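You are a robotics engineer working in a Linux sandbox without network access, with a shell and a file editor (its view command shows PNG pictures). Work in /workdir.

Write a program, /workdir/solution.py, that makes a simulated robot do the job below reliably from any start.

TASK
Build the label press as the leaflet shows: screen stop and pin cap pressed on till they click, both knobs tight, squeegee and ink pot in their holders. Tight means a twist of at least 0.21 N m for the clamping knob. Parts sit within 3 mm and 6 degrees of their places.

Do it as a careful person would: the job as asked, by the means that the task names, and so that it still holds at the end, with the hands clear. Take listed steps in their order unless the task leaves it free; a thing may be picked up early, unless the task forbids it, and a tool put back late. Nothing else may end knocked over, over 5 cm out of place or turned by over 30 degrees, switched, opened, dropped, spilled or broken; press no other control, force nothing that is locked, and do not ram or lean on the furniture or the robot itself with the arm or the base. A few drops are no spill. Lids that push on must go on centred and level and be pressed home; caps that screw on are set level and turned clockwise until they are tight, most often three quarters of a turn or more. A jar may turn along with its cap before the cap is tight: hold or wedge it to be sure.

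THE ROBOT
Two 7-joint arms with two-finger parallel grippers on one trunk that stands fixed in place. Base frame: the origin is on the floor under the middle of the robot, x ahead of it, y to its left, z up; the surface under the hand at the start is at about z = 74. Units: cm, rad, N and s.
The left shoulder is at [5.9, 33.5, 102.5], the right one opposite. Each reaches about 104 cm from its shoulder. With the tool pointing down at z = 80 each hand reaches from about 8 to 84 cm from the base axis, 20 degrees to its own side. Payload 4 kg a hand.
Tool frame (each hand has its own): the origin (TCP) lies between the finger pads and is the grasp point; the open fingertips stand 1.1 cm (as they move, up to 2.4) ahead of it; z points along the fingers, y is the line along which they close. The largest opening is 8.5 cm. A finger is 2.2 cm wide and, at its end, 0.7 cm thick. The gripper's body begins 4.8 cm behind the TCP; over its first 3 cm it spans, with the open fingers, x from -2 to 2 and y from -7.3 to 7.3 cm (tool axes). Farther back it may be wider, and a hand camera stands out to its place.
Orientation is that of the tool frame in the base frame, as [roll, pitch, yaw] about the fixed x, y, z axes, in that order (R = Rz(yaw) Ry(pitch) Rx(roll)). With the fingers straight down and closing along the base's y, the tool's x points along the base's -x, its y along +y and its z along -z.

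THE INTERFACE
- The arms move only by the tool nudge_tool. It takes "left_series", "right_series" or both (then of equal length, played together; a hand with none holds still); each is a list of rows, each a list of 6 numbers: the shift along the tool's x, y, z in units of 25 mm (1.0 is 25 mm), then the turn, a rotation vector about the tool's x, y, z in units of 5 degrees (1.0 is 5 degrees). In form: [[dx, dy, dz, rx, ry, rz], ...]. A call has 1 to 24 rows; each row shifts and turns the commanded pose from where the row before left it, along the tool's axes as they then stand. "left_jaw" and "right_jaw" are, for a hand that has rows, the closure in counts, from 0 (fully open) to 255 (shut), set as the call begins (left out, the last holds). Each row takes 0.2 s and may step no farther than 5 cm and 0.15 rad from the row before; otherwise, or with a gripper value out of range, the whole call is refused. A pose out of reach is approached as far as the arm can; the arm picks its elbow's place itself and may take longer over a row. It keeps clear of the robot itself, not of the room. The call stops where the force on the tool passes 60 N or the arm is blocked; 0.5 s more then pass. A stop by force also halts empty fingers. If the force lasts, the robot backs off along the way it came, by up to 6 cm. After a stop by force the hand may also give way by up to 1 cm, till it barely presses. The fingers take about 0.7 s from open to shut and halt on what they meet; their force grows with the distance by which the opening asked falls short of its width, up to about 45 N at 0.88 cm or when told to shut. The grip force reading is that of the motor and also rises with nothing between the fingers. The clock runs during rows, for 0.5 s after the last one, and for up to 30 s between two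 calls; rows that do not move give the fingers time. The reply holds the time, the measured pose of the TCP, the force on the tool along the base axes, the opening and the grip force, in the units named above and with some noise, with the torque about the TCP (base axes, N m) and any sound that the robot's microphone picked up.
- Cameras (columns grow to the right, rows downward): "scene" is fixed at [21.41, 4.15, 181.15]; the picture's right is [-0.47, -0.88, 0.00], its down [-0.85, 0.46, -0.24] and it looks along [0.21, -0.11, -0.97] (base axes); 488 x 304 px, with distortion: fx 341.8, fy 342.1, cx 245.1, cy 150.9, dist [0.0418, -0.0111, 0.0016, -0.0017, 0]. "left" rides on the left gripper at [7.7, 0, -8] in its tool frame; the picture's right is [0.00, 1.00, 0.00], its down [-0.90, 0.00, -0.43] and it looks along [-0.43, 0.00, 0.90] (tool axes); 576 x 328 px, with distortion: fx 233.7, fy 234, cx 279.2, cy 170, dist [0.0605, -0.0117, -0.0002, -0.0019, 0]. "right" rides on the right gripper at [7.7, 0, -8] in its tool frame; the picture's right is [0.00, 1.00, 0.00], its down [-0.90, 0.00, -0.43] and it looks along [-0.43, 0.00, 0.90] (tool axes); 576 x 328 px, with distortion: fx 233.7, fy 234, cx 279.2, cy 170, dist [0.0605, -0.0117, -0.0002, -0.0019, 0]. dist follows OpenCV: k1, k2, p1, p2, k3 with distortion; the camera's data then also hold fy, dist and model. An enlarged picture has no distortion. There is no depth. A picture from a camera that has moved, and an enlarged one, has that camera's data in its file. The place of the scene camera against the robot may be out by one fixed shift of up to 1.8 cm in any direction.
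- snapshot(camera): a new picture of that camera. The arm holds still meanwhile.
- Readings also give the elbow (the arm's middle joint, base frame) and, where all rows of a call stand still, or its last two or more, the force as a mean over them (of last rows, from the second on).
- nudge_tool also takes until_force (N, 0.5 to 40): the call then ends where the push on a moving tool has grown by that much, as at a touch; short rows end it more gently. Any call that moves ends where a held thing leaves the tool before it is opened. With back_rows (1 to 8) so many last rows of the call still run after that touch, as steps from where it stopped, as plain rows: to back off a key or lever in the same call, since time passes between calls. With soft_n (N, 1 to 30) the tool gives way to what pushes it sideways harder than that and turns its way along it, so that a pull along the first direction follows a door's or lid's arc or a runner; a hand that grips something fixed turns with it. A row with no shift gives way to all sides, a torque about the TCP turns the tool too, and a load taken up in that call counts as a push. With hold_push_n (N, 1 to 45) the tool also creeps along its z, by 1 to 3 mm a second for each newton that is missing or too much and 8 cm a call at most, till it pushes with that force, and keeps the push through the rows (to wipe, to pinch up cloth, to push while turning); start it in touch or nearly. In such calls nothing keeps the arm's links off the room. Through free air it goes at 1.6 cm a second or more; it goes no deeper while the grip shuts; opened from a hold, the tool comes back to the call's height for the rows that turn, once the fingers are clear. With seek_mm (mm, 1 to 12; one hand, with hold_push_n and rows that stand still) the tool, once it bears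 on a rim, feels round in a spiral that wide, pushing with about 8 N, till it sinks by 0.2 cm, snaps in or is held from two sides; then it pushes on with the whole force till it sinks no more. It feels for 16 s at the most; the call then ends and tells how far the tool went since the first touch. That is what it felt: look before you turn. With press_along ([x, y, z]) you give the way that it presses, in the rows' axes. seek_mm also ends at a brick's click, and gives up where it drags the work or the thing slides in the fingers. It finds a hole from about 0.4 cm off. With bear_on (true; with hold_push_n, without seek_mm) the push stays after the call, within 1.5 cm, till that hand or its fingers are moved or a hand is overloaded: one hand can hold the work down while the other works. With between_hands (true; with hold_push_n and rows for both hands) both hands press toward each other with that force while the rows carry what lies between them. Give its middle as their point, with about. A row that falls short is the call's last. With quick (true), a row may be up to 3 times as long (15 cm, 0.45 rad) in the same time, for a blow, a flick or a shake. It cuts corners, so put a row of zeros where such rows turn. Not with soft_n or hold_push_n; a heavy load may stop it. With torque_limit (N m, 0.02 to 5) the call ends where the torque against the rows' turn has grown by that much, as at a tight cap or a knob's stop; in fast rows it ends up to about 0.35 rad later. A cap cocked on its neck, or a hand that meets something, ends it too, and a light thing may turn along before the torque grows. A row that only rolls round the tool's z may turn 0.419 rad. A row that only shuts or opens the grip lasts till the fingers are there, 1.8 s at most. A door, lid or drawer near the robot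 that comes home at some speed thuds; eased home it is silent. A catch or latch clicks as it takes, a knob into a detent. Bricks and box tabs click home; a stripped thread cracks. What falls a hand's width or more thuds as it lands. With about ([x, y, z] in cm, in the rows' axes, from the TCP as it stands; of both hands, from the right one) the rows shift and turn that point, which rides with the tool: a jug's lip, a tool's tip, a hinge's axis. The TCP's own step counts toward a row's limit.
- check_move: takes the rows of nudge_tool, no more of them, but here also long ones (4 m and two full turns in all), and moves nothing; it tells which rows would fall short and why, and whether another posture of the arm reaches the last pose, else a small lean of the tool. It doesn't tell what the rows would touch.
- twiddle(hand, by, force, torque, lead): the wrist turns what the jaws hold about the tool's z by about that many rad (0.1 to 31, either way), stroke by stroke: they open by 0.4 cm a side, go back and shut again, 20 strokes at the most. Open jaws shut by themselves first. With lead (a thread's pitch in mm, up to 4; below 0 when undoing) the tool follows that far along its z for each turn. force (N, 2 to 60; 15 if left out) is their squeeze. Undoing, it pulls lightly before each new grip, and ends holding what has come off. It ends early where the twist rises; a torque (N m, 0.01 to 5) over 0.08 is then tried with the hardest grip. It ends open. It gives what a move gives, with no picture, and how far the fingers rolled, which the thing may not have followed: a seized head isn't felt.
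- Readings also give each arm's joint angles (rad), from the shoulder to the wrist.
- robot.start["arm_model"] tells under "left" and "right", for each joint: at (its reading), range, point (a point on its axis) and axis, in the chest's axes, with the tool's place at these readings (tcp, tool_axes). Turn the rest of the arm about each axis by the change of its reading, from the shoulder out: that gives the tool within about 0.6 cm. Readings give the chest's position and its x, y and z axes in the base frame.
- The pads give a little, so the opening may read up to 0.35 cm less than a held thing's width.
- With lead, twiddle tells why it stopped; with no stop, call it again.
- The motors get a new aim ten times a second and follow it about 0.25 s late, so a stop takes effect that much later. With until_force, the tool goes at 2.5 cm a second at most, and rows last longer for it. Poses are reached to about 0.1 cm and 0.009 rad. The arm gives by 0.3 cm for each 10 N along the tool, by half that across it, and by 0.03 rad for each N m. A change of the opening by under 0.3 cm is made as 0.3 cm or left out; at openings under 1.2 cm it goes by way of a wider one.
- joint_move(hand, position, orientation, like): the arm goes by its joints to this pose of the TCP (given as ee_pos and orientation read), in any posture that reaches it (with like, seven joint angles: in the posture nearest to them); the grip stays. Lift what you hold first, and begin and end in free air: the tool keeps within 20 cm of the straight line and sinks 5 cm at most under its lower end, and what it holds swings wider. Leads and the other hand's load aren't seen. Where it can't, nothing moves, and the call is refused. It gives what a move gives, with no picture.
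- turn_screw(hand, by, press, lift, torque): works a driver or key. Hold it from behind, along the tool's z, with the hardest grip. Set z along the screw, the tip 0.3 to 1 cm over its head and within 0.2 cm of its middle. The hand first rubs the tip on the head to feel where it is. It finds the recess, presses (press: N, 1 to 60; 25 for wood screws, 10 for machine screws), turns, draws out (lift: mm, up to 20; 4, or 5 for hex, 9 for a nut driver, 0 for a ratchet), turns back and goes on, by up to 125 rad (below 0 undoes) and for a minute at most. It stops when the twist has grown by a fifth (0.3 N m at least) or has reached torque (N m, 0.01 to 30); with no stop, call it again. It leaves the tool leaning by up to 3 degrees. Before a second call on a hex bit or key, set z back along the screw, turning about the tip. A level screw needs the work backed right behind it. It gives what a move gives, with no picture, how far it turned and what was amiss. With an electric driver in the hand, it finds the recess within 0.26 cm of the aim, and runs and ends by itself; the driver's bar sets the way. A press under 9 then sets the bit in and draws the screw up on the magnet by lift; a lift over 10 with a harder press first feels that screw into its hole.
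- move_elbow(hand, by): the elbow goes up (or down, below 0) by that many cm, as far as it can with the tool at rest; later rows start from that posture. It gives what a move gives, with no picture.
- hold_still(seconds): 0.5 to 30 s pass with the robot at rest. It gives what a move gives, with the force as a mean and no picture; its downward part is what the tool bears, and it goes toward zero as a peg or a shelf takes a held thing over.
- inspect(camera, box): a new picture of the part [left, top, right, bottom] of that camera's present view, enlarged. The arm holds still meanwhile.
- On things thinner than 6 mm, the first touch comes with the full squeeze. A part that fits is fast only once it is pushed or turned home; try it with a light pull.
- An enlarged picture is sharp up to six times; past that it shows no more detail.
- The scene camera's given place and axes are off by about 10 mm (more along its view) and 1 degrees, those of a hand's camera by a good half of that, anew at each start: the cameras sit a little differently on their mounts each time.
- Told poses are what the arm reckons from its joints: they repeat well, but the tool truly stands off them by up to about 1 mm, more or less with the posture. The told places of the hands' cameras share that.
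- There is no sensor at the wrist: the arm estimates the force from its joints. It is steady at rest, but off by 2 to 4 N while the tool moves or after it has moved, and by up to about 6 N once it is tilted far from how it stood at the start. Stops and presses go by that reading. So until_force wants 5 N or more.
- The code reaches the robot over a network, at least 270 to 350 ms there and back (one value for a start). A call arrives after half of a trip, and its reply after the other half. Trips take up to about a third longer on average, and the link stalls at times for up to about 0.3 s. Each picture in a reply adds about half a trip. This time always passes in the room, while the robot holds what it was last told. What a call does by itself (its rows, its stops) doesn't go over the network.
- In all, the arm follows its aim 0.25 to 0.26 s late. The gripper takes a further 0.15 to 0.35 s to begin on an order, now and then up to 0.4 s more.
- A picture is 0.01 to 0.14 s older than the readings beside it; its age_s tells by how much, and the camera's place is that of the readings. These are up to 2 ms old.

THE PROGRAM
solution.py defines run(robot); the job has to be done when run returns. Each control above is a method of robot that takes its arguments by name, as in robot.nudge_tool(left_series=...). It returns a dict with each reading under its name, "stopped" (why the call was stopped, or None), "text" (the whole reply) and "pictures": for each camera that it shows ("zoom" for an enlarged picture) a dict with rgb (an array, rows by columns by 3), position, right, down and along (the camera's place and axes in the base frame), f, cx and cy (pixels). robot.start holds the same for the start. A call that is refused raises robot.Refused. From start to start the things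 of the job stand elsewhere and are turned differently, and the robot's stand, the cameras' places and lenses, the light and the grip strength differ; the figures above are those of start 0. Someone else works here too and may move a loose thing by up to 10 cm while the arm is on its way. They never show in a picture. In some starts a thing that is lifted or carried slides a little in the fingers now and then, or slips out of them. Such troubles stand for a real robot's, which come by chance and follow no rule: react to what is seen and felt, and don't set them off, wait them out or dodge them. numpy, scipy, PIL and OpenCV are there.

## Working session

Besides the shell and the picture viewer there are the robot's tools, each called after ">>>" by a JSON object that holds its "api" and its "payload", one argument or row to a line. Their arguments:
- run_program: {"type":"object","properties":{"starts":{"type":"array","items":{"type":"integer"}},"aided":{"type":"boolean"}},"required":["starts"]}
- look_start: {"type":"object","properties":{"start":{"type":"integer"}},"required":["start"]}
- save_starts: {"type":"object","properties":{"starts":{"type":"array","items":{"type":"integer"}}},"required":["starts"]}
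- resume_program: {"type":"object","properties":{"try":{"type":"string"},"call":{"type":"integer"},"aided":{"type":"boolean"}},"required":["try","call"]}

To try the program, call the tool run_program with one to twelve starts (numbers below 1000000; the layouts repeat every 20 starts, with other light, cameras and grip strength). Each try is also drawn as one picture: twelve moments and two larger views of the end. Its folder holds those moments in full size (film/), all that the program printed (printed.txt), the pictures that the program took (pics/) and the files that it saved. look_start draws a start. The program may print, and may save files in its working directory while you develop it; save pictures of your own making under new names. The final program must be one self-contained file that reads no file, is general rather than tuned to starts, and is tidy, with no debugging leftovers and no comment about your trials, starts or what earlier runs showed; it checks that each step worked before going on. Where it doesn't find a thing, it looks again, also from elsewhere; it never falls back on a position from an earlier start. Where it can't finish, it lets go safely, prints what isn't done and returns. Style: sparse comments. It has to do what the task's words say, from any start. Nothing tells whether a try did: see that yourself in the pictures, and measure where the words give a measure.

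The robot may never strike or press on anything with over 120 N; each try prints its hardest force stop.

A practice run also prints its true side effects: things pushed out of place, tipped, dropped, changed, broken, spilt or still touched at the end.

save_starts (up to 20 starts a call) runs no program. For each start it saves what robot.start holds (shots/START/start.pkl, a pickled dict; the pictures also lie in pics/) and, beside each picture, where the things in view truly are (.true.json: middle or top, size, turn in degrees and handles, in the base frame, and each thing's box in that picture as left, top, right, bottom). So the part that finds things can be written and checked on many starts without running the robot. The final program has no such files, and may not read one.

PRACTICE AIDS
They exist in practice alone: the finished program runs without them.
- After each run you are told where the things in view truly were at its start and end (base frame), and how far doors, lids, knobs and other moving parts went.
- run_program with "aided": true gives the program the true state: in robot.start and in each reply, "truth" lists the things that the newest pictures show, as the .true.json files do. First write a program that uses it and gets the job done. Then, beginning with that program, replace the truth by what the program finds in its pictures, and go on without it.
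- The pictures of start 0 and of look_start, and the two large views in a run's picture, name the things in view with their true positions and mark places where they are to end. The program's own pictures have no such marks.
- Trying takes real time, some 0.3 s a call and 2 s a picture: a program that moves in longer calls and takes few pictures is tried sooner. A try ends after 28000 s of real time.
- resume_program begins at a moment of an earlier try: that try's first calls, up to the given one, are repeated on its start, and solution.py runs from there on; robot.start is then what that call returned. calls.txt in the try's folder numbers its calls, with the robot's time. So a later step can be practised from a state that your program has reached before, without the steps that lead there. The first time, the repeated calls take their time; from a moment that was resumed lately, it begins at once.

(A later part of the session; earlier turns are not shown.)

>>> {"api": "run_program", "payload": {
  "starts": [211,213,214,215,216,217,218,219,224,225,229,232],
  "aided": true
}}

```text
start 211: the program ran to its end; ended at 1561 s after 774 calls; force stops 0; side effects: none; picture: runs/027_start211/film.png
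truly, at the start (base frame, cm): press base middle [45.5, -18.7, 77.3], turned -86.0 degrees; platen post middle [35.3, 2.4, 76.0], turned -176.0 degrees; label platen middle [37.1, 25.1, 75.0], turned -91.0 degrees; hinge block middle [48.8, -2.3, 77.7], turned 111.0 degrees; hinge block middle [64.3, -31.4, 77.7], turned -155.0 degrees; press head middle [65.2, -51.9, 75.7], turned 125.0 degrees; hinge pin middle [61.4, 13.4, 76.4], turned 0.0 degrees; printing screen middle [46.3, -46.6, 74.7], turned -90.0 degrees; clamp bar middle [76.1, 7.2, 74.5], turned -34.0 degrees; squeegee middle [58.9, 30.9, 74.9], turned -108.0 degrees; white ink pot middle [37.2, 10.1, 76.0], turned -127.0 degrees; pin cap middle [64.4, -25.4, 75.0], turned 92.0 degrees; screen stop middle [65.7, -9.4, 74.9], turned 153.0 degrees; clamping knob middle [43.4, -35.0, 75.1], turned 90.0 degrees; clamping knob middle [32.5, -50.2, 75.1], turned -111.0 degrees; leaflet middle [81.5, -23.2, 87.3], turned -88.0 degrees
truly, at the end (base frame, cm): press base middle [45.5, -18.6, 77.3], turned -86.0 degrees; platen post middle [42.4, -18.9, 76.7], turned -176.0 degrees; label platen middle [42.4, -18.9, 78.7], turned 95.0 degrees; hinge block middle [55.6, -12.5, 78.4], turned 94.0 degrees; hinge block middle [56.4, -23.2, 78.4], turned 94.0 degrees; press head middle [54.0, -18.1, 80.9], turned -85.0 degrees; hinge pin middle [56.0, -17.5, 80.4], turned -176.0 degrees; printing screen middle [44.0, -18.8, 80.7], turned -86.0 degrees; clamp bar middle [52.6, -18.2, 80.9], turned 94.0 degrees; squeegee middle [39.9, -9.8, 77.9], turned 94.0 degrees; white ink pot middle [41.3, -28.0, 76.7], turned -63.0 degrees; pin cap middle [56.5, -25.2, 80.4], turned -176.0 degrees; screen stop middle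 [34.9, -19.5, 77.4], turned 32.0 degrees; clamping knob middle [52.8, -21.2, 82.6], turned 45.0 degrees; clamping knob middle [52.3, -15.2, 82.6], turned -24.0 degrees
the fingers missed the screen stop
the pin cap lies otherwise than was thought
The press is built.
# worst 0.24 ink pot [ 0.18  0.14 -0.08] t0 y0
# real 2445 s, waiting 2384 s; robot 1560 s

start 213: the program ran to its end; ended at 1635 s after 966 calls; force stops 0; side effects: none; picture: runs/027_start213/film.png
truly, at the start (base frame, cm): press base middle [48.3, -19.9, 77.3], turned -92.0 degrees; platen post middle [37.9, 14.8, 76.0], turned 174.0 degrees; label platen middle [52.9, 4.3, 75.0], turned -77.0 degrees; hinge block middle [68.0, -17.3, 77.7], turned 24.0 degrees; hinge block middle [65.9, -33.4, 77.7], turned -83.0 degrees; press head middle [70.5, -57.6, 75.7], turned -45.0 degrees; hinge pin middle [61.4, 8.4, 76.4], turned 0.0 degrees; printing screen middle [43.4, -67.4, 74.7], turned 146.0 degrees; clamp bar middle [36.0, -3.2, 74.5], turned 176.0 degrees; squeegee middle [49.0, 27.6, 74.9], turned -87.0 degrees; white ink pot middle [36.2, 3.2, 76.0], turned -156.0 degrees; pin cap middle [58.4, -36.3, 75.0], turned 112.0 degrees; screen stop middle [44.5, 15.2, 74.9], turned -55.0 degrees; clamping knob middle [46.5, -38.1, 75.1], turned 73.0 degrees; clamping knob middle [49.5, -46.4, 75.1], turned -22.0 degrees; leaflet middle [82.8, -25.5, 87.3], turned -93.0 degrees
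truly, at the end (base frame, cm): press base middle [48.3, -19.9, 77.3], turned -92.0 degrees; platen post middle [37.9, 14.8, 76.0], turned 174.0 degrees; label platen middle [53.3, 4.4, 75.0], turned -77.0 degrees; hinge block middle [68.0, -17.3, 77.7], turned 24.0 degrees; hinge block middle [65.9, -33.4, 77.7], turned -83.0 degrees; press head middle [70.5, -57.6, 75.7], turned -45.0 degrees; hinge pin middle [61.4, 8.4, 76.4], turned 0.0 degrees; printing screen middle [43.4, -67.4, 74.7], turned 146.0 degrees; clamp bar middle [36.0, -3.2, 74.5], turned 176.0 degrees; squeegee middle [49.0, 27.6, 74.9], turned -87.0 degrees; white ink pot middle [36.2, 3.2, 76.0], turned -156.0 degrees; pin cap middle [58.4, -36.3, 75.0], turned 112.0 degrees; screen stop middle [50.0, 3.9, 77.0], turned 96.0 degrees; clamping knob middle [46.5, -38.1, 75.1], turned 73.0 degrees; clamping knob middle [49.5, -46.4, 75.1], turned -22.0 degrees
the screen stop slipped out of the fingers
the fingers missed the screen stop
the fingers missed the screen stop
the fingers missed the screen stop
the fingers missed the screen stop
the fingers missed the screen stop
the fingers missed the screen stop
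Stopping: the fingers missed the screen stop
Not done: screen stop, platen post, platen, hinge block, hinge block, press head, hinge pin, pin cap, screen, clamp bar, knob, knob, ink pot, squeegee
# worst 48.04 screen stop [-23.84  11.79  -0.46] t0 y0; platen post [-34.42  -8.08  -0.8 ] t0 y-4; platen [-24.42   7.58  -3.79] t0 y15; hinge block [ 2.25  9.13 -0.8 ] t0 y26; hinge block [ 7.7   7.44 -0.8 ] t0 y9; press head [37.12 14.59 -5.26] t0 y-43; hinge pin [-28.29   1.88  -4.2 ] t0 y0; pin cap [ 8.79  0.01 -5.6 ] t0 y0; screen [47.61 -2.1  -6.09] t0 y-32; clamp bar [-16.38 -19.72  -6.55] t0 y-2; knob [21.15 -8.34 -7.65] t0 y0; knob [15.15 -8.34 -7.65] t0 y0; ink pot [-31.68  -7.68  -0.78] t0 y0; squeegee [-38.2    4.49  -3.1 ] t0 y5
# real 1838 s, waiting 1714 s; robot 1634 s

start 214: the program ran to its end; ended at 1629 s after 846 calls; force stops 0; side effects: none; picture: runs/027_start214/film.png
truly, at the start (base frame, cm): press base middle [39.6, -21.4, 77.3], turned 179.0 degrees; platen post middle [44.3, -2.9, 76.0], turned -75.0 degrees; label platen middle [33.4, 7.7, 75.0], turned 1.0 degrees; hinge block middle [40.6, 15.3, 77.7], turned -8.0 degrees; hinge block middle [54.0, -50.2, 77.7], turned 175.0 degrees; press head middle [55.0, -62.3, 75.7], turned 64.0 degrees; hinge pin middle [56.4, 8.4, 76.4], turned 0.0 degrees; printing screen middle [35.1, -56.2, 74.7], turned -67.0 degrees; clamp bar middle [61.2, 11.4, 74.5], turned 96.0 degrees; squeegee middle [49.7, 25.8, 74.9], turned -84.0 degrees; white ink pot middle [50.7, -3.7, 76.0], turned -164.0 degrees; pin cap middle [44.0, -41.8, 75.0], turned 63.0 degrees; screen stop middle [57.5, -12.3, 74.9], turned -133.0 degrees; clamping knob middle [34.0, -41.5, 75.1], turned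 -90.0 degrees; clamping knob middle [25.6, -40.9, 75.1], turned -144.0 degrees; leaflet middle [78.7, -12.5, 87.3], turned -85.0 degrees
truly, at the end (base frame, cm): press base middle [39.6, -21.3, 77.3], turned 179.0 degrees; hinge block middle [33.9, -31.7, 78.4], turned 179.0 degrees; hinge block middle [44.7, -32.0, 78.4], turned 178.0 degrees; press head middle [39.3, -29.8, 80.9], turned 179.0 degrees; hinge pin middle [39.7, -31.8, 80.4], turned 77.0 degrees; printing screen middle [39.5, -19.8, 80.7], turned 179.0 degrees; clamp bar middle [39.4, -28.4, 80.9], turned 179.0 degrees; squeegee middle [49.0, -16.6, 77.9], turned 178.0 degrees; white ink pot middle [30.7, -16.1, 76.7], turned 106.0 degrees; pin cap middle [32.0, -31.6, 80.4], turned 88.0 degrees; clamping knob middle [36.3, -28.3, 82.6], turned 160.0 degrees; clamping knob middle [42.3, -28.5, 82.6], turned 90.0 degrees
the fingers can't get there to push
the fingers can't get there to push
the pin cap lies otherwise than was thought
The press is built.
# worst 0.20 screen stop unseen; platen post unseen; platen unseen
# real 2515 s, waiting 2450 s; robot 1629 s

start 215: the program ran to its end; ended at 1481 s after 781 calls; force stops 0; side effects: none; picture: runs/027_start215/film.png
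truly, at the start (base frame, cm): press base middle [39.5, -22.2, 77.3], turned -91.0 degrees; platen post middle [29.6, 19.9, 76.0], turned -86.0 degrees; label platen middle [39.7, 12.5, 75.0], turned -97.0 degrees; hinge block middle [46.1, -2.1, 77.7], turned -120.0 degrees; hinge block middle [59.5, -21.8, 77.7], turned 167.0 degrees; press head middle [75.0, -40.7, 75.7], turned -46.0 degrees; hinge pin middle [56.4, 8.4, 76.4], turned 0.0 degrees; printing screen middle [36.5, -51.5, 74.7], turned -180.0 degrees; clamp bar middle [61.6, -13.7, 74.5], turned 72.0 degrees; squeegee middle [56.1, 21.6, 74.9], turned -88.0 degrees; white ink pot middle [37.4, 4.3, 76.0], turned 113.0 degrees; pin cap middle [50.5, -38.9, 75.0], turned 82.0 degrees; screen stop middle [32.3, -5.1, 74.9], turned -154.0 degrees; clamping knob middle [50.8, -58.5, 75.1], turned -11.0 degrees; clamping knob middle [42.8, -38.1, 75.1], turned -115.0 degrees; leaflet middle [78.0, -8.8, 87.3], turned -84.0 degrees
truly, at the end (base frame, cm): press base middle [39.5, -22.2, 77.3], turned -91.0 degrees; label platen middle [36.4, -22.1, 78.7], turned -91.0 degrees; hinge block middle [50.1, -16.9, 78.4], turned 90.0 degrees; hinge block middle [49.9, -27.7, 78.4], turned 89.0 degrees; press head middle [48.0, -22.4, 80.9], turned -91.0 degrees; hinge pin middle [50.0, -22.0, 80.4], turned 179.0 degrees; printing screen middle [38.0, -22.3, 80.7], turned -91.0 degrees; clamp bar middle [46.5, -22.5, 80.9], turned -91.0 degrees; squeegee middle [34.7, -12.8, 77.9], turned -91.0 degrees; white ink pot middle [34.4, -30.9, 76.7], turned 121.0 degrees; pin cap middle [49.9, -29.7, 80.5], turned 179.0 degrees; screen stop middle [28.8, -22.0, 77.4], turned 31.0 degrees; clamping knob middle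 [46.5, -25.4, 82.6], turned 38.0 degrees; clamping knob middle [46.6, -19.4, 82.6], turned 101.0 degrees
the fingers met something on their way to the screen
the screen is no longer where it lay
the squeegee slipped out of the fingers
The press is built.
# worst 0.26 platen post unseen; clamp bar [ 0.21  0.   -0.15] t0 y0
# real 2337 s, waiting 2270 s; robot 1480 s

start 216: the program ran to its end; ended at 1540 s after 809 calls; force stops 0; side effects: none; picture: runs/027_start216/film.png
truly, at the start (base frame, cm): press base middle [42.5, -21.0, 77.3], turned -90.0 degrees; platen post middle [33.0, -4.5, 76.0], turned 89.0 degrees; label platen middle [32.2, 4.4, 75.0], turned 25.0 degrees; hinge block middle [50.3, 2.3, 77.7], turned 141.0 degrees; hinge block middle [57.9, -53.7, 77.7], turned -106.0 degrees; press head middle [32.1, -48.1, 75.7], turned -157.0 degrees; hinge pin middle [56.4, 8.4, 76.4], turned 0.0 degrees; printing screen middle [40.6, -60.9, 74.7], turned 87.0 degrees; clamp bar middle [63.7, -11.4, 74.5], turned -110.0 degrees; squeegee middle [40.3, 23.4, 74.9], turned -98.0 degrees; white ink pot middle [49.8, 17.8, 76.0], turned -5.0 degrees; pin cap middle [52.5, -38.3, 75.0], turned 102.0 degrees; screen stop middle [31.2, 25.5, 74.9], turned 72.0 degrees; clamping knob middle [26.3, -25.7, 75.1], turned -171.0 degrees; clamping knob middle [53.0, -45.7, 75.1], turned 73.0 degrees; leaflet middle [79.6, -17.9, 87.3], turned -94.0 degrees
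truly, at the end (base frame, cm): press base middle [42.5, -21.0, 77.3], turned -90.0 degrees; hinge block middle [53.0, -15.7, 78.4], turned 90.0 degrees; hinge block middle [53.0, -26.4, 78.4], turned 90.0 degrees; press head middle [51.0, -21.1, 80.9], turned -91.0 degrees; hinge pin middle [53.0, -20.6, 80.4], turned 179.0 degrees; printing screen middle [41.0, -21.0, 80.7], turned -90.0 degrees; clamp bar middle [49.6, -21.0, 80.9], turned -90.0 degrees; squeegee middle [37.5, -11.7, 77.9], turned 90.0 degrees; white ink pot middle [37.5, -30.0, 76.7], turned 116.0 degrees; pin cap middle [52.9, -28.4, 80.4], turned 180.0 degrees; clamping knob middle [49.6, -24.0, 82.6], turned 113.0 degrees; clamping knob middle [49.6, -18.0, 82.6], turned -32.0 degrees
the platen slipped out of the fingers
the clamp bar slipped out of the fingers
the left arm can't get there
the left arm can't get there
The press is built.
# worst 0.24 screen stop unseen; platen post unseen; platen unseen; pin cap [ 0.08 -0.12 -0.2 ] t0 y0
# real 2498 s, waiting 2427 s; robot 1540 s

start 217: the program ran to its end; ended at 1466 s after 729 calls; force stops 0; side effects: none; picture: runs/027_start217/film.png
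truly, at the start (base frame, cm): press base middle [41.0, -13.4, 77.3], turned -89.0 degrees; platen post middle [58.8, 5.1, 76.0], turned -113.0 degrees; label platen middle [36.6, 22.7, 75.0], turned 13.0 degrees; hinge block middle [29.3, 8.1, 77.7], turned -169.0 degrees; hinge block middle [58.8, -1.5, 77.7], turned 39.0 degrees; press head middle [57.5, -36.8, 75.7], turned -10.0 degrees; hinge pin middle [56.4, 18.4, 76.4], turned 0.0 degrees; printing screen middle [38.6, -52.2, 74.7], turned 26.0 degrees; clamp bar middle [47.1, 23.4, 74.5], turned -28.0 degrees; squeegee middle [47.9, 33.5, 74.9], turned -94.0 degrees; white ink pot middle [33.8, 33.4, 76.0], turned -80.0 degrees; pin cap middle [58.4, -25.9, 75.0], turned 58.0 degrees; screen stop middle [58.6, 30.4, 74.9], turned 15.0 degrees; clamping knob middle [37.1, -31.9, 75.1], turned -154.0 degrees; clamping knob middle [45.3, -35.8, 75.1], turned -132.0 degrees; leaflet middle [75.1, -2.6, 87.3], turned -86.0 degrees
truly, at the end (base frame, cm): press base middle [41.0, -13.4, 77.3], turned -89.0 degrees; platen post middle [37.8, -13.5, 76.7], turned -89.0 degrees; label platen middle [37.8, -13.5, 78.7], turned -89.0 degrees; hinge block middle [51.5, -18.7, 78.4], turned 91.0 degrees; hinge block middle [51.3, -7.9, 78.4], turned -89.0 degrees; press head middle [49.5, -13.4, 80.9], turned -89.0 degrees; hinge pin middle [51.4, -12.9, 80.4], turned 0.0 degrees; printing screen middle [39.3, -13.5, 80.7], turned -89.0 degrees; clamp bar middle [48.0, -13.4, 80.9], turned 91.0 degrees; squeegee middle [35.8, -4.3, 77.9], turned 91.0 degrees; white ink pot middle [36.1, -22.4, 76.7], turned -49.0 degrees; pin cap middle [51.5, -20.6, 80.4], turned -178.0 degrees; screen stop middle [30.3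, -13.6, 77.4], turned -58.0 degrees; clamping knob middle [48.0, -10.4, 82.6], turned -168.0 degrees; clamping knob middle [48.1, -16.4, 82.6], turned -178.0 degrees
the pin cap lies otherwise than was thought
the fingers met something on their way to the screen
the screen is no longer where it lay
The press is built.
# worst 0.23 hinge pin [-0.01 -0.09 -0.2 ] t0 y0; pin cap [ 0.01 -0.11 -0.2 ] t0 y0
# real 2224 s, waiting 2166 s; robot 1466 s

start 218: the program ran to its end; ended at 1492 s after 739 calls; force stops 0; side effects: none; picture: runs/027_start218/film.png
truly, at the start (base frame, cm): press base middle [44.5, -20.8, 77.3], turned -89.0 degrees; platen post middle [28.1, -1.1, 76.0], turned 111.0 degrees; label platen middle [26.4, 6.6, 75.0], turned -77.0 degrees; hinge block middle [24.4, 15.4, 77.7], turned 30.0 degrees; hinge block middle [32.7, -36.9, 77.7], turned -76.0 degrees; press head middle [63.3, -49.3, 75.7], turned -93.0 degrees; hinge pin middle [51.4, 8.4, 76.4], turned 0.0 degrees; printing screen middle [39.9, -60.4, 74.7], turned -54.0 degrees; clamp bar middle [42.7, 13.7, 74.5], turned 131.0 degrees; squeegee middle [41.6, 24.1, 74.9], turned -97.0 degrees; white ink pot middle [54.4, 24.9, 76.0], turned 8.0 degrees; pin cap middle [35.7, -41.3, 75.0], turned 61.0 degrees; screen stop middle [25.1, -7.7, 74.9], turned 153.0 degrees; clamping knob middle [20.2, -37.6, 75.1], turned 153.0 degrees; clamping knob middle [54.9, -37.9, 75.1], turned -13.0 degrees; leaflet middle [74.7, -20.0, 87.3], turned -91.0 degrees
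truly, at the end (base frame, cm): press base middle [44.5, -20.8, 77.3], turned -89.0 degrees; hinge block middle [54.9, -15.4, 78.4], turned -90.0 degrees; hinge block middle [55.0, -26.1, 78.4], turned -89.0 degrees; press head middle [53.0, -20.9, 80.9], turned -89.0 degrees; hinge pin middle [54.9, -20.4, 80.4], turned -179.0 degrees; printing screen middle [42.9, -20.9, 80.7], turned -89.0 degrees; clamp bar middle [51.5, -20.8, 80.9], turned -89.0 degrees; squeegee middle [39.3, -11.6, 77.9], turned 91.0 degrees; white ink pot middle [39.6, -29.7, 76.7], turned 69.0 degrees; pin cap middle [55.0, -28.1, 80.4], turned -179.0 degrees; clamping knob middle [51.6, -23.9, 82.6], turned -174.0 degrees; clamping knob middle [51.5, -17.9, 82.6], turned 117.0 degrees
the pin cap is no longer where it lay
The press is built.
# worst 0.22 screen stop unseen; platen post unseen; platen unseen; hinge pin [ 0.02 -0.1  -0.2 ] t0 y0; squeegee [ 0.05 -0.12 -0.1 ] t4 y0
# real 2496 s, waiting 2439 s; robot 1492 s

start 219: the program ran to its end; ended at 1384 s after 703 calls; force stops 0; side effects: none; picture: runs/027_start219/film.png
truly, at the start (base frame, cm): press base middle [37.7, -17.4, 77.3], turned -96.0 degrees; platen post middle [27.8, 22.2, 76.0], turned 90.0 degrees; label platen middle [24.9, 11.4, 75.0], turned -22.0 degrees; hinge block middle [54.7, -34.6, 77.7], turned 110.0 degrees; hinge block middle [35.2, -33.5, 77.7], turned -7.0 degrees; press head middle [62.2, -51.7, 75.7], turned 45.0 degrees; hinge pin middle [51.4, 13.4, 76.4], turned 0.0 degrees; printing screen middle [32.3, -56.3, 74.7], turned -117.0 degrees; clamp bar middle [44.0, 5.8, 74.5], turned 178.0 degrees; squeegee middle [44.6, 31.6, 74.9], turned -99.0 degrees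; white ink pot middle [29.4, 30.4, 76.0], turned -164.0 degrees; pin cap middle [48.0, -37.3, 75.0], turned 77.0 degrees; screen stop middle [44.8, 22.4, 74.9], turned 0.0 degrees; clamping knob middle [38.7, -39.7, 75.1], turned 77.0 degrees; clamping knob middle [25.4, -34.5, 75.1], turned -69.0 degrees; leaflet middle [69.8, -17.9, 87.3], turned -89.0 degrees
truly, at the end (base frame, cm): press base middle [37.7, -17.4, 77.3], turned -96.0 degrees; label platen middle [34.6, -16.9, 78.7], turned -96.0 degrees; hinge block middle [47.5, -23.9, 78.4], turned 84.0 degrees; hinge block middle [48.7, -13.2, 78.4], turned -97.0 degrees; press head middle [46.1, -18.4, 80.9], turned -96.0 degrees; hinge pin middle [48.1, -18.2, 80.4], turned 174.0 degrees; printing screen middle [36.1, -17.2, 80.7], turned -96.0 degrees; clamp bar middle [44.7, -18.2, 80.9], turned 84.0 degrees; squeegee middle [33.7, -7.5, 77.9], turned 84.0 degrees; white ink pot middle [31.7, -25.7, 76.7], turned 89.0 degrees; pin cap middle [47.3, -25.8, 80.4], turned 174.0 degrees; screen stop middle [27.1, -16.2, 77.4], turned -38.0 degrees; clamping knob middle [44.4, -21.2, 82.6], turned 32.0 degrees; clamping knob middle [45.0, -15.3, 82.6], turned -110.0 degrees
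The press is built.
# worst 0.21 platen post unseen
# real 2198 s, waiting 2138 s; robot 1384 s

start 224: the program ran to its end; ended at 1391 s after 695 calls; force stops 0; side effects: none; picture: runs/027_start224/film.png
truly, at the start (base frame, cm): press base middle [44.1, -18.8, 77.3], turned -92.0 degrees; platen post middle [32.8, 16.5, 76.0], turned -30.0 degrees; label platen middle [34.9, 2.0, 75.0], turned -94.0 degrees; hinge block middle [69.3, 2.6, 77.7], turned -30.0 degrees; hinge block middle [63.2, -23.2, 77.7], turned 74.0 degrees; press head middle [65.3, -47.3, 75.7], turned 41.0 degrees; hinge pin middle [61.4, 8.4, 76.4], turned 0.0 degrees; printing screen middle [43.9, -60.1, 74.7], turned -14.0 degrees; clamp bar middle [46.8, 15.6, 74.5], turned -135.0 degrees; squeegee middle [36.6, 24.3, 74.9], turned -74.0 degrees; white ink pot middle [60.3, 22.2, 76.0], turned -3.0 degrees; pin cap middle [63.9, -37.3, 75.0], turned 125.0 degrees; screen stop middle [49.3, 1.3, 74.9], turned -160.0 degrees; clamping knob middle [34.6, -37.0, 75.1], turned 30.0 degrees; clamping knob middle [53.4, -44.3, 75.1], turned 73.0 degrees
truly, at the end (base frame, cm): press base middle [44.1, -18.8, 77.3], turned -92.0 degrees; hinge block middle [54.3, -24.6, 78.4], turned -92.0 degrees; hinge block middle [54.8, -13.9, 78.4], turned 88.0 degrees; press head middle [52.6, -19.2, 80.9], turned -93.0 degrees; hinge pin middle [54.6, -18.9, 80.5], turned 178.0 degrees; printing screen middle [42.6, -18.8, 80.7], turned -93.0 degrees; clamp bar middle [51.2, -19.1, 80.9], turned -93.0 degrees; squeegee middle [39.4, -9.4, 77.9], turned 88.0 degrees; white ink pot middle [38.7, -27.6, 76.7], turned -163.0 degrees; pin cap middle [54.2, -26.6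, 80.5], turned 178.0 degrees; clamping knob middle [51.0, -22.2, 82.6], turned -104.0 degrees; clamping knob middle [51.3, -16.2, 82.6], turned -107.0 degrees
The press is built.
# worst 0.28 screen stop unseen; platen post unseen; platen unseen; hinge block [ 0.18 -0.15 -0.1 ] t2 y0; pin cap [ 0.18 -0.2  -0.1 ] t0 y0; knob [ 0.12  0.13 -0.15] t0 y0
# real 2366 s, waiting 2309 s; robot 1390 s

start 225: the program ran to its end; ended at 2011 s after 1004 calls; force stops 0; side effects: none; picture: runs/027_start225/film.png
truly, at the start (base frame, cm): press base middle [34.3, -28.9, 77.3], turned -94.0 degrees; platen post middle [24.4, 13.1, 76.0], turned -6.0 degrees; label platen middle [23.7, 3.6, 75.0], turned 139.0 degrees; hinge block middle [55.8, -31.8, 77.7], turned 119.0 degrees; hinge block middle [30.6, -46.7, 77.7], turned -44.0 degrees; press head middle [55.3, -55.3, 75.7], turned 105.0 degrees; hinge pin middle [51.4, -1.6, 76.4], turned 0.0 degrees; printing screen middle [32.8, -73.5, 74.7], turned -149.0 degrees; clamp bar middle [24.9, -10.8, 74.5], turned -3.0 degrees; squeegee middle [38.9, 8.4, 74.9], turned -120.0 degrees; white ink pot middle [45.4, 22.4, 76.0], turned -56.0 degrees; pin cap middle [46.4, -44.2, 75.0], turned 90.0 degrees; screen stop middle [32.1, -1.0, 74.9], turned 109.0 degrees; clamping knob middle [37.3, -46.3, 75.1], turned -89.0 degrees; clamping knob middle [56.9, -72.2, 75.1], turned -166.0 degrees; leaflet middle [73.6, -35.7, 87.3], turned -82.0 degrees
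truly, at the end (base frame, cm): press base middle [34.3, -28.9, 77.3], turned -94.0 degrees; label platen middle [31.2, -28.7, 78.7], turned 87.0 degrees; hinge block middle [44.5, -34.9, 78.4], turned -94.0 degrees; hinge block middle [45.2, -24.2, 78.4], turned 86.0 degrees; press head middle [42.8, -29.3, 80.9], turned -94.0 degrees; hinge pin middle [44.8, -29.0, 80.4], turned 176.0 degrees; printing screen middle [32.8, -28.7, 80.7], turned -93.0 degrees; clamp bar middle [41.4, -29.2, 80.9], turned 87.0 degrees; squeegee middle [29.9, -19.3, 77.9], turned 86.0 degrees; white ink pot middle [28.8, -37.5, 76.7], turned -171.0 degrees; pin cap middle [44.3, -36.8, 80.4], turned 176.0 degrees; screen stop middle [23.7, -28.2, 77.4], turned 43.0 degrees; clamping knob middle [41.2, -32.2, 82.6], turned 33.0 degrees; clamping knob middle [41.6, -26.2, 82.6], turned -104.0 degrees
the base is not where it was
the ink pot does not go in
the squeegee slipped out of the fingers
the squeegee slipped out of the fingers
The press is built.
# worst 0.27 screen stop [-0.22  0.08 -0.06] t0 y0; hinge block [ 0.16  0.18 -0.1 ] t0 y0; pin cap [ 0.09 -0.16 -0.2 ] t0 y0; knob [-0.11  0.17 -0.15] t0 y0; squeegee [-0.09  0.17 -0.1 ] t1 y0
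# real 3196 s, waiting 3115 s; robot 2010 s

start 229: the program ran to its end; ended at 1495 s after 737 calls; force stops 0; side effects: none; picture: runs/027_start229/film.png
truly, at the start (base frame, cm): press base middle [37.5, -21.0, 77.3], turned -90.0 degrees; platen post middle [19.9, -30.7, 76.0], turned -5.0 degrees; label platen middle [27.1, 22.9, 75.0], turned 95.0 degrees; hinge block middle [28.5, 1.0, 77.7], turned -8.0 degrees; hinge block middle [57.0, -24.2, 77.7], turned -27.0 degrees; press head middle [60.2, -47.3, 75.7], turned 11.0 degrees; hinge pin middle [51.4, 8.4, 76.4], turned 0.0 degrees; printing screen middle [40.7, -56.6, 74.7], turned -24.0 degrees; clamp bar middle [25.4, 12.5, 74.5], turned -22.0 degrees; squeegee middle [40.3, 24.2, 74.9], turned -103.0 degrees; white ink pot middle [55.0, 21.6, 76.0], turned 118.0 degrees; pin cap middle [47.9, -38.6, 75.0], turned 106.0 degrees; screen stop middle [36.3, 15.1, 74.9], turned -55.0 degrees; clamping knob middle [55.0, -38.9, 75.1], turned 29.0 degrees; clamping knob middle [31.7, -38.2, 75.1], turned 83.0 degrees; leaflet middle [72.3, -18.9, 87.3], turned -88.0 degrees
truly, at the end (base frame, cm): press base middle [37.5, -21.0, 77.3], turned -90.0 degrees; platen post middle [34.3, -21.0, 76.7], turned -90.0 degrees; hinge block middle [48.0, -15.7, 78.4], turned 89.0 degrees; hinge block middle [48.0, -26.4, 78.4], turned -90.0 degrees; press head middle [46.0, -21.1, 80.9], turned -90.0 degrees; hinge pin middle [48.0, -20.6, 80.4], turned 0.0 degrees; printing screen middle [36.0, -21.0, 80.7], turned -90.0 degrees; clamp bar middle [44.7, -21.1, 80.9], turned -90.0 degrees; squeegee middle [32.4, -11.7, 77.9], turned 90.0 degrees; white ink pot middle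 [32.5, -30.0, 76.7], turned -48.0 degrees; pin cap middle [47.9, -28.4, 80.4], turned 0.0 degrees; screen stop middle [26.8, -21.0, 77.4], turned -57.0 degrees; clamping knob middle [44.6, -24.0, 82.6], turned 179.0 degrees; clamping knob middle [44.6, -18.0, 82.6], turned -112.0 degrees
the clamp bar slipped out of the fingers
The press is built.
# worst 0.27 platen unseen; pin cap [ 0.06 -0.11 -0.2 ] t0 y0; clamp bar [ 0.11  0.2  -0.15] t0 y0
# real 2280 s, waiting 2219 s; robot 1494 s

start 232: the program ran to its end; ended at 1591 s after 781 calls; force stops 0; side effects: none; picture: runs/027_start232/film.png
truly, at the start (base frame, cm): press base middle [44.6, -16.5, 77.3], turned -171.0 degrees; platen post middle [44.8, 11.7, 76.0], turned 64.0 degrees; label platen middle [49.1, 28.8, 75.0], turned 17.0 degrees; hinge block middle [52.1, 1.6, 77.7], turned 35.0 degrees; hinge block middle [30.1, -35.0, 77.7], turned 108.0 degrees; press head middle [54.0, -48.1, 75.7], turned 120.0 degrees; hinge pin middle [51.4, 13.4, 76.4], turned 0.0 degrees; printing screen middle [31.8, -60.8, 74.7], turned -159.0 degrees; clamp bar middle [23.3, 36.2, 74.5], turned 178.0 degrees; squeegee middle [33.8, 31.9, 74.9], turned -70.0 degrees; white ink pot middle [34.1, 21.8, 76.0], turned -58.0 degrees; pin cap middle [50.8, -35.0, 75.0], turned 75.0 degrees; screen stop middle [33.5, 38.7, 74.9], turned -172.0 degrees; clamping knob middle [56.6, -36.9, 75.1], turned 91.0 degrees; clamping knob middle [27.5, -21.0, 75.1], turned 80.0 degrees; leaflet middle [73.6, -6.9, 87.3], turned -89.0 degrees
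truly, at the end (base frame, cm): press base middle [41.2, -16.6, 77.3], turned -174.0 degrees; hinge block middle [37.0, -27.7, 78.4], turned 6.0 degrees; hinge block middle [47.6, -26.5, 78.4], turned 6.0 degrees; press head middle [42.0, -25.2, 80.9], turned -175.0 degrees; hinge pin middle [42.6, -27.1, 80.5], turned 96.0 degrees; printing screen middle [41.0, -15.2, 80.7], turned -174.0 degrees; clamp bar middle [42.0, -23.7, 80.9], turned -174.0 degrees; squeegee middle [49.9, -10.6, 77.9], turned -173.0 degrees; white ink pot middle [31.9, -12.6, 76.7], turned -18.0 degrees; pin cap middle [34.9, -27.9, 80.5], turned 96.0 degrees; clamping knob middle [44.9, -23.4, 82.6], turned 96.0 degrees; clamping knob middle [38.9, -24.0, 82.6], turned -51.0 degrees
the right arm can't get there
The press is built.
# worst 0.23 screen stop unseen; platen post unseen; platen unseen; knob [-0.    0.17 -0.15] t0 y0
# real 2619 s, waiting 2551 s; robot 1590 s
```

```bash
cd /workdir; n=$(grep -n "PRINT the screen stop slipped" runs/027_start213/trace.txt | head -1 | cut -d: -f1); sed -n "$((n-8)),\$p" runs/027_start213/trace.txt | grep -v "insp \|snap \| check \|joint\|move_" | grep -v "# [0-9]* [0-9.]* nudge.*w8\.[45]" | cut -c1-200 | head -130
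```

```text
 # 184 325.3 nudge r3 [45.72, 15.28, 79.96] F[-0.5, 0.7, 0.3] w4.32 {'right_jaw': 126} 
 # 185 327.4 nudge r1 [45.72, 15.34, 76.85] F[1.0, 2.6, 0.5] w4.32 {'until_force': 9} 
 # 186 329.8 nudge r1 [45.72, 15.33, 76.89] F[1.1, 2.6, 0.7] w1.92 {'right_jaw': 255} 
 # 187 331.2 nudge r3 [45.74, 15.3, 78.89] F[0.5, 1.7, 0.5] w1.92 
 # 188 332.7 nudge r3 [45.7, 15.28, 83.9] F[1.3, 2.4, 0.0] w1.92 
regard screen stop (([ 0.01, -0.01, 0.01, -0. , -0.01, 0. ]), 0.6, 0.8) (([ 0.01, -0.01, 0.01, -0. , -0.02, 0. ]), 0.62, 0.83)
 # 191 336.1 nudge r16 [42.11, -3.61, 88.59] F[0.1, 0.6, 0.2] w0.0 stopped in row 8 (right hand): the held thing left the tool; the commanded pose is now the measured one
PRINT the screen stop slipped out of the fingers
CHECKPOINT 191
hint [42.7 -2.8 85.9]
places (([ 27.1, -14.8, 75.2]), 0.44) (([27.1, 18.8, 75.2]), 0.41) (([27.1, 8. , 75.2]), 0.39) (([27.1, -2.8, 75.2]), 0.36) (([30.1, 20. , 82.4]), 0.29)
hunt screen stop [ 26.85 -12.75 74.56] [1. 0.07 0.05] 0.22 0.31
hunt screen stop [26.94 17.55 74.29] [ 0.98 0.06 -0.16] 0.21 0.34
hunt screen stop [25.82 7.41 76.2 ] [ 0.18 0.3 -0.94] 0.18 0.38
found screen stop [ 42.98 -84.15 74.91] -38 [1. 0. 0.] 1.25
 truth [50.0, 3.9, 77.0] 96.0 90 err [ -7.02 -88.05 -2.09]
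found screen stop [ 48.76 -84.15 74.91] -13 [1. 0. 0.] 0.95
 truth [50.0, 3.9, 77.0] 96.0 90 err [ -1.24 -88.05 -2.09]
hunt screen stop [ 42.91 -84.7 74.83] [ 0.89 0.2 -0.42] 0.2 0.03
plan screen stop False [ 0 52] [72 72] [ inf 1.73]
relook screen stop [ 0.96 -0.39 0. 0. 0. -0.02] 0.54 0.82
 # 389 690.0 nudge r3 [41.56, -84.37, 79.89] F[-0.5, 1.7, -0.9] w4.27 {'right_jaw': 126} 
 # 390 692.2 nudge r1 [41.53, -84.48, 76.81] F[1.2, 2.4, -0.6] w4.27 {'until_force': 9} 
 # 391 693.9 nudge r1 [41.53, -84.49, 76.85] F[1.2, 2.3, -0.6] w0.0 {'right_jaw': 255} 
 # 392 695.5 nudge r1 [41.53, -84.49, 76.84] F[1.2, 2.4, -0.7] w4.27 {'right_jaw': 126} 
 # 393 696.8 nudge r2 [41.54, -84.43, 83.86] F[1.5, 2.1, 1.2] w4.27 
PRINT the fingers missed the screen stop
CHECKPOINT 393
hunt screen stop [ 53.48 -84.44 76.87] [ 0.27 0.76 -0.6 ] 0.18 0.1
plan screen stop False [ 0 52] [72 72] [ inf 2.16]
relook screen stop [ 0.86 -0.26 -0. -0. -0. -0. ] 0.44 0.78
 # 419 737.5 nudge r3 [47.14, -84.5, 79.82] F[-0.1, 1.8, -0.2] w4.32 {'right_jaw': 126} 
 # 420 739.6 nudge r1 [47.2, -84.44, 76.72] F[2.6, 2.9, -1.0] w4.32 {'until_force': 9} 
 # 421 741.5 nudge r1 [47.19, -84.45, 76.75] F[0.9, 3.0, -0.5] w0.0 {'right_jaw': 255} 
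 # 422 743.3 nudge r1 [47.19, -84.46, 76.76] F[1.0, 3.0, -0.6] w4.27 {'right_jaw': 126} 
 # 423 744.6 nudge r2 [47.15, -84.42, 83.77] F[-1.5, 2.2, -1.1] w4.27 
PRINT the fingers missed the screen stop
CHECKPOINT 423
hint [ 49.6 -84.4 74.9]
hint [ 57.4 -84.1 75. ]
hint [ 66.3 -13.9 75. ]
hint [74.2 -6.9 75. ]
hint [46.4 2.7 75. ]
places (([ 27.4, -77.2, 75.2]), 0.35) (([ 29.2, -77.2, 79.4]), 0.27)
hunt screen stop [ 35.45 -81.55 81.06] [0.85 0.06 0.53] 0.36 0.05
found screen stop [ 43.83 -84.17 74.91] -37 [1. 0. 0.] 1.33
 truth [50.0, 3.9, 77.0] 96.0 90 err [ -6.17 -88.07 -2.09]
hunt screen stop [ 52.22 -84.34 75.35] [ 0.68 0.44 -0.59] 0.24 -0.0
plan screen stop False [ 0 52] [72 72] [ inf 2.46]
relook screen stop [-0.58 -0.25 -0. -0. -0. -0. ] 0.41 0.6
 # 592 1030.0 nudge r3 [40.76, -84.48, 79.78] F[-0.2, 1.5, 0.2] w4.32 {'right_jaw': 126} 
 # 593 1032.0 nudge r1 [40.72, -84.48, 76.73] F[1.2, 0.5, 0.0] w4.32 {'until_force': 9} 
 # 594 1034.2 nudge r1 [40.77, -84.47, 76.72] F[0.6, 1.7, -0.7] w0.0 {'right_jaw': 255} 
 # 595 1035.9 nudge r1 [40.77, -84.46, 76.72] F[0.7, 1.7, -0.6] w4.27 {'right_jaw': 126} 
 # 596 1037.3 nudge r2 [40.73, -84.42, 83.77] F[0.9, 1.3, 1.3] w4.27 
PRINT the fingers missed the screen stop
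CHECKPOINT 596
hint [ 43.2 -84.4 74.9]
hint [ 54.2 -84. 75. ]
hint [ 63.5 -83.6 75. ]
hint [ 66.2 -13.5 75. ]
hint [74.2 -6.7 75. ]
hint [46.4 3. 75. ]
places (([ 27. , -74.2, 75.2]), 0.5)
found screen stop [ 43.48 -84.09 74.91] -2 [1. 0. 0.] 1.23
 truth [50.0, 3.9, 77.0] 96.0 90 err [ -6.52 -87.99 -2.09]
found screen stop [ 49.47 -84.12 74.91] -49 [1. 0. 0.] 1.01
 truth [50.0, 3.9, 77.0] 96.0 90 err [ -0.53 -88.02 -2.09]
hunt screen stop [ 43.83 -84.59 75.32] [ 0.78 0.1 -0.61] 0.23 0.04
plan screen stop False [ 0 52] [72 72] [ inf 4.13]
relook screen stop [ 0.95 -0.46 0. 0. 0. -0.03] 0.43 0.83
 # 752 1284.4 nudge r3 [42.06, -84.44, 79.93] F[0.1, 3.3, 0.4] w4.32 {'right_jaw': 126} 
 # 753 1286.5 nudge r1 [42.07, -84.4, 76.76] F[0.7, 2.0, -0.6] w4.32 {'until_force': 9} 
 # 754 1288.2 nudge r1 [42.07, -84.4, 76.88] F[1.3, 2.3, -0.6] w0.0 {'right_jaw': 255} 
 # 755 1289.8 nudge r1 [42.07, -84.4, 76.89] F[1.2, 2.4, -0.6] w4.37 {'right_jaw': 126} 
 # 756 1291.1 nudge r2 [42.01, -84.39, 83.94] F[1.1, 4.1, 0.2] w4.37 
PRINT the fingers missed the screen stop
CHECKPOINT 756
hunt screen stop [ 54.89 -84.67 75.78] [ 0.17 0.63 -0.76] 0.19 0.1
plan screen stop False [ 0 48] [72 72] [ inf 4.43]
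relook screen stop [0.05 0.02 0. 0. 0. 0.07] 0.28 0.69
 # 783 1331.6 nudge r3 [47.13, -84.38, 79.9] F[0.8, 1.8, -0.6] w4.27 {'right_jaw': 126} 
 # 784 1333.7 nudge r1 [47.07, -84.43, 76.76] F[1.0, 1.9, 1.0] w4.27 {'until_force': 9} 
 # 785 1335.4 nudge r1 [47.1, -84.45, 76.75] F[1.5, 2.3, 1.1] w0.0 {'right_jaw': 255} 
 # 786 1337.2 nudge r1 [47.1, -84.45, 76.75] F[1.4, 2.3, 1.1] w4.27 {'right_jaw': 126} 
 # 787 1338.6 nudge r2 [47.14, -84.42, 83.77] F[0.1, 1.5, 2.1] w4.27 
PRINT the fingers missed the screen stop
CHECKPOINT 787
hint [ 49.5 -84.3 74.9]
hint [ 63.5 -83.8 75. ]
hint [ 56.7 -84.1 75. ]
hint [ 66.3 -13.6 75. ]
hint [74.2 -6.5 75. ]
hint [46.4 2.7 75. ]
places (([ 27.3, -77.1, 74.6]), 0.39) (([ 30.9, -77.7, 81.8]), 0.24)
hunt screen stop [ 30.65 -83.87 76.38] [0.09 0.22 0.97] 0.19 0.15
found screen stop [ 43.79 -84.19 74.91] -6 [1. 0. 0.] 1.35
 truth [50.0, 3.9, 77.0] 96.0 90 err [ -6.21 -88.09 -2.09]
hunt screen stop [ 49.77 -84.59 75.24] [ 0.81 0.09 -0.58] 0.24 0.06
plan screen stop False [ 0 52] [72 72] [ inf 4.86]
relook screen stop [-0.36 -0.24 -0. -0. -0. -0. ] 0.45 0.69
 # 959 1622.5 nudge r3 [40.95, -84.49, 79.8] F[0.9, 1.3, 1.9] w4.32 {'right_jaw': 126} 
 # 960 1624.5 nudge r1 [40.96, -84.53, 76.77] F[1.2, -0.2, 1.1] w4.32 {'until_force': 9} 
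 # 961 1626.2 nudge r1 [40.96, -84.51, 76.76] F[1.3, 0.0, 1.1] w0.0 {'right_jaw': 255} 
 # 962 1627.9 nudge r1 [40.96, -84.51, 76.76] F[1.2, -0.1, 1.1] w4.37 {'right_jaw': 126} 
 # 963 1629.1 nudge r2 [40.91, -84.44, 83.77] F[-0.3, 0.8, 1.5] w4.37 
PRINT the fingers missed the screen stop
PRINT Stopping: the fingers missed the screen stop
Traceback (most recent call last):
 File "solution.py", line 2577, in run
 job.build()
 ~~~~~~~~~^^
 File "solution.py", line 2563, in build
 self.persist(self.fit, seat)
 ~~~~~~~~~~~~^^^^^^^^^^^^^^^^
 File "solution.py", line 2553, in persist
 raise trouble
 File "solution.py", line 2546, in persist
 return step(*arguments)
 File "solution.py", line 2512, in fit
 self.confirm(seat, steps.get(seat.kind, self.fit_plain)(seat))
 ~~~~~~~~~~~~~~~~~~~~~~~~~~~~~~~~~~~~^^^^^^
 File "solution.py", line 2328, in fit_stop
 hand, snaps = self.present(seat), self.snaps
 ~~~~~~~~~~~~^^^^^^
 File "solution.py", line 2171, in present
 plan = self.fetch(seat.kind, self.approach(seat), self.handicaps(seat))
 File "solution.py", line 2592, in _fetch2
 plan=_fetch(self,kind,way,finishers)
 File "solution.py", line 2005, in fetch
```

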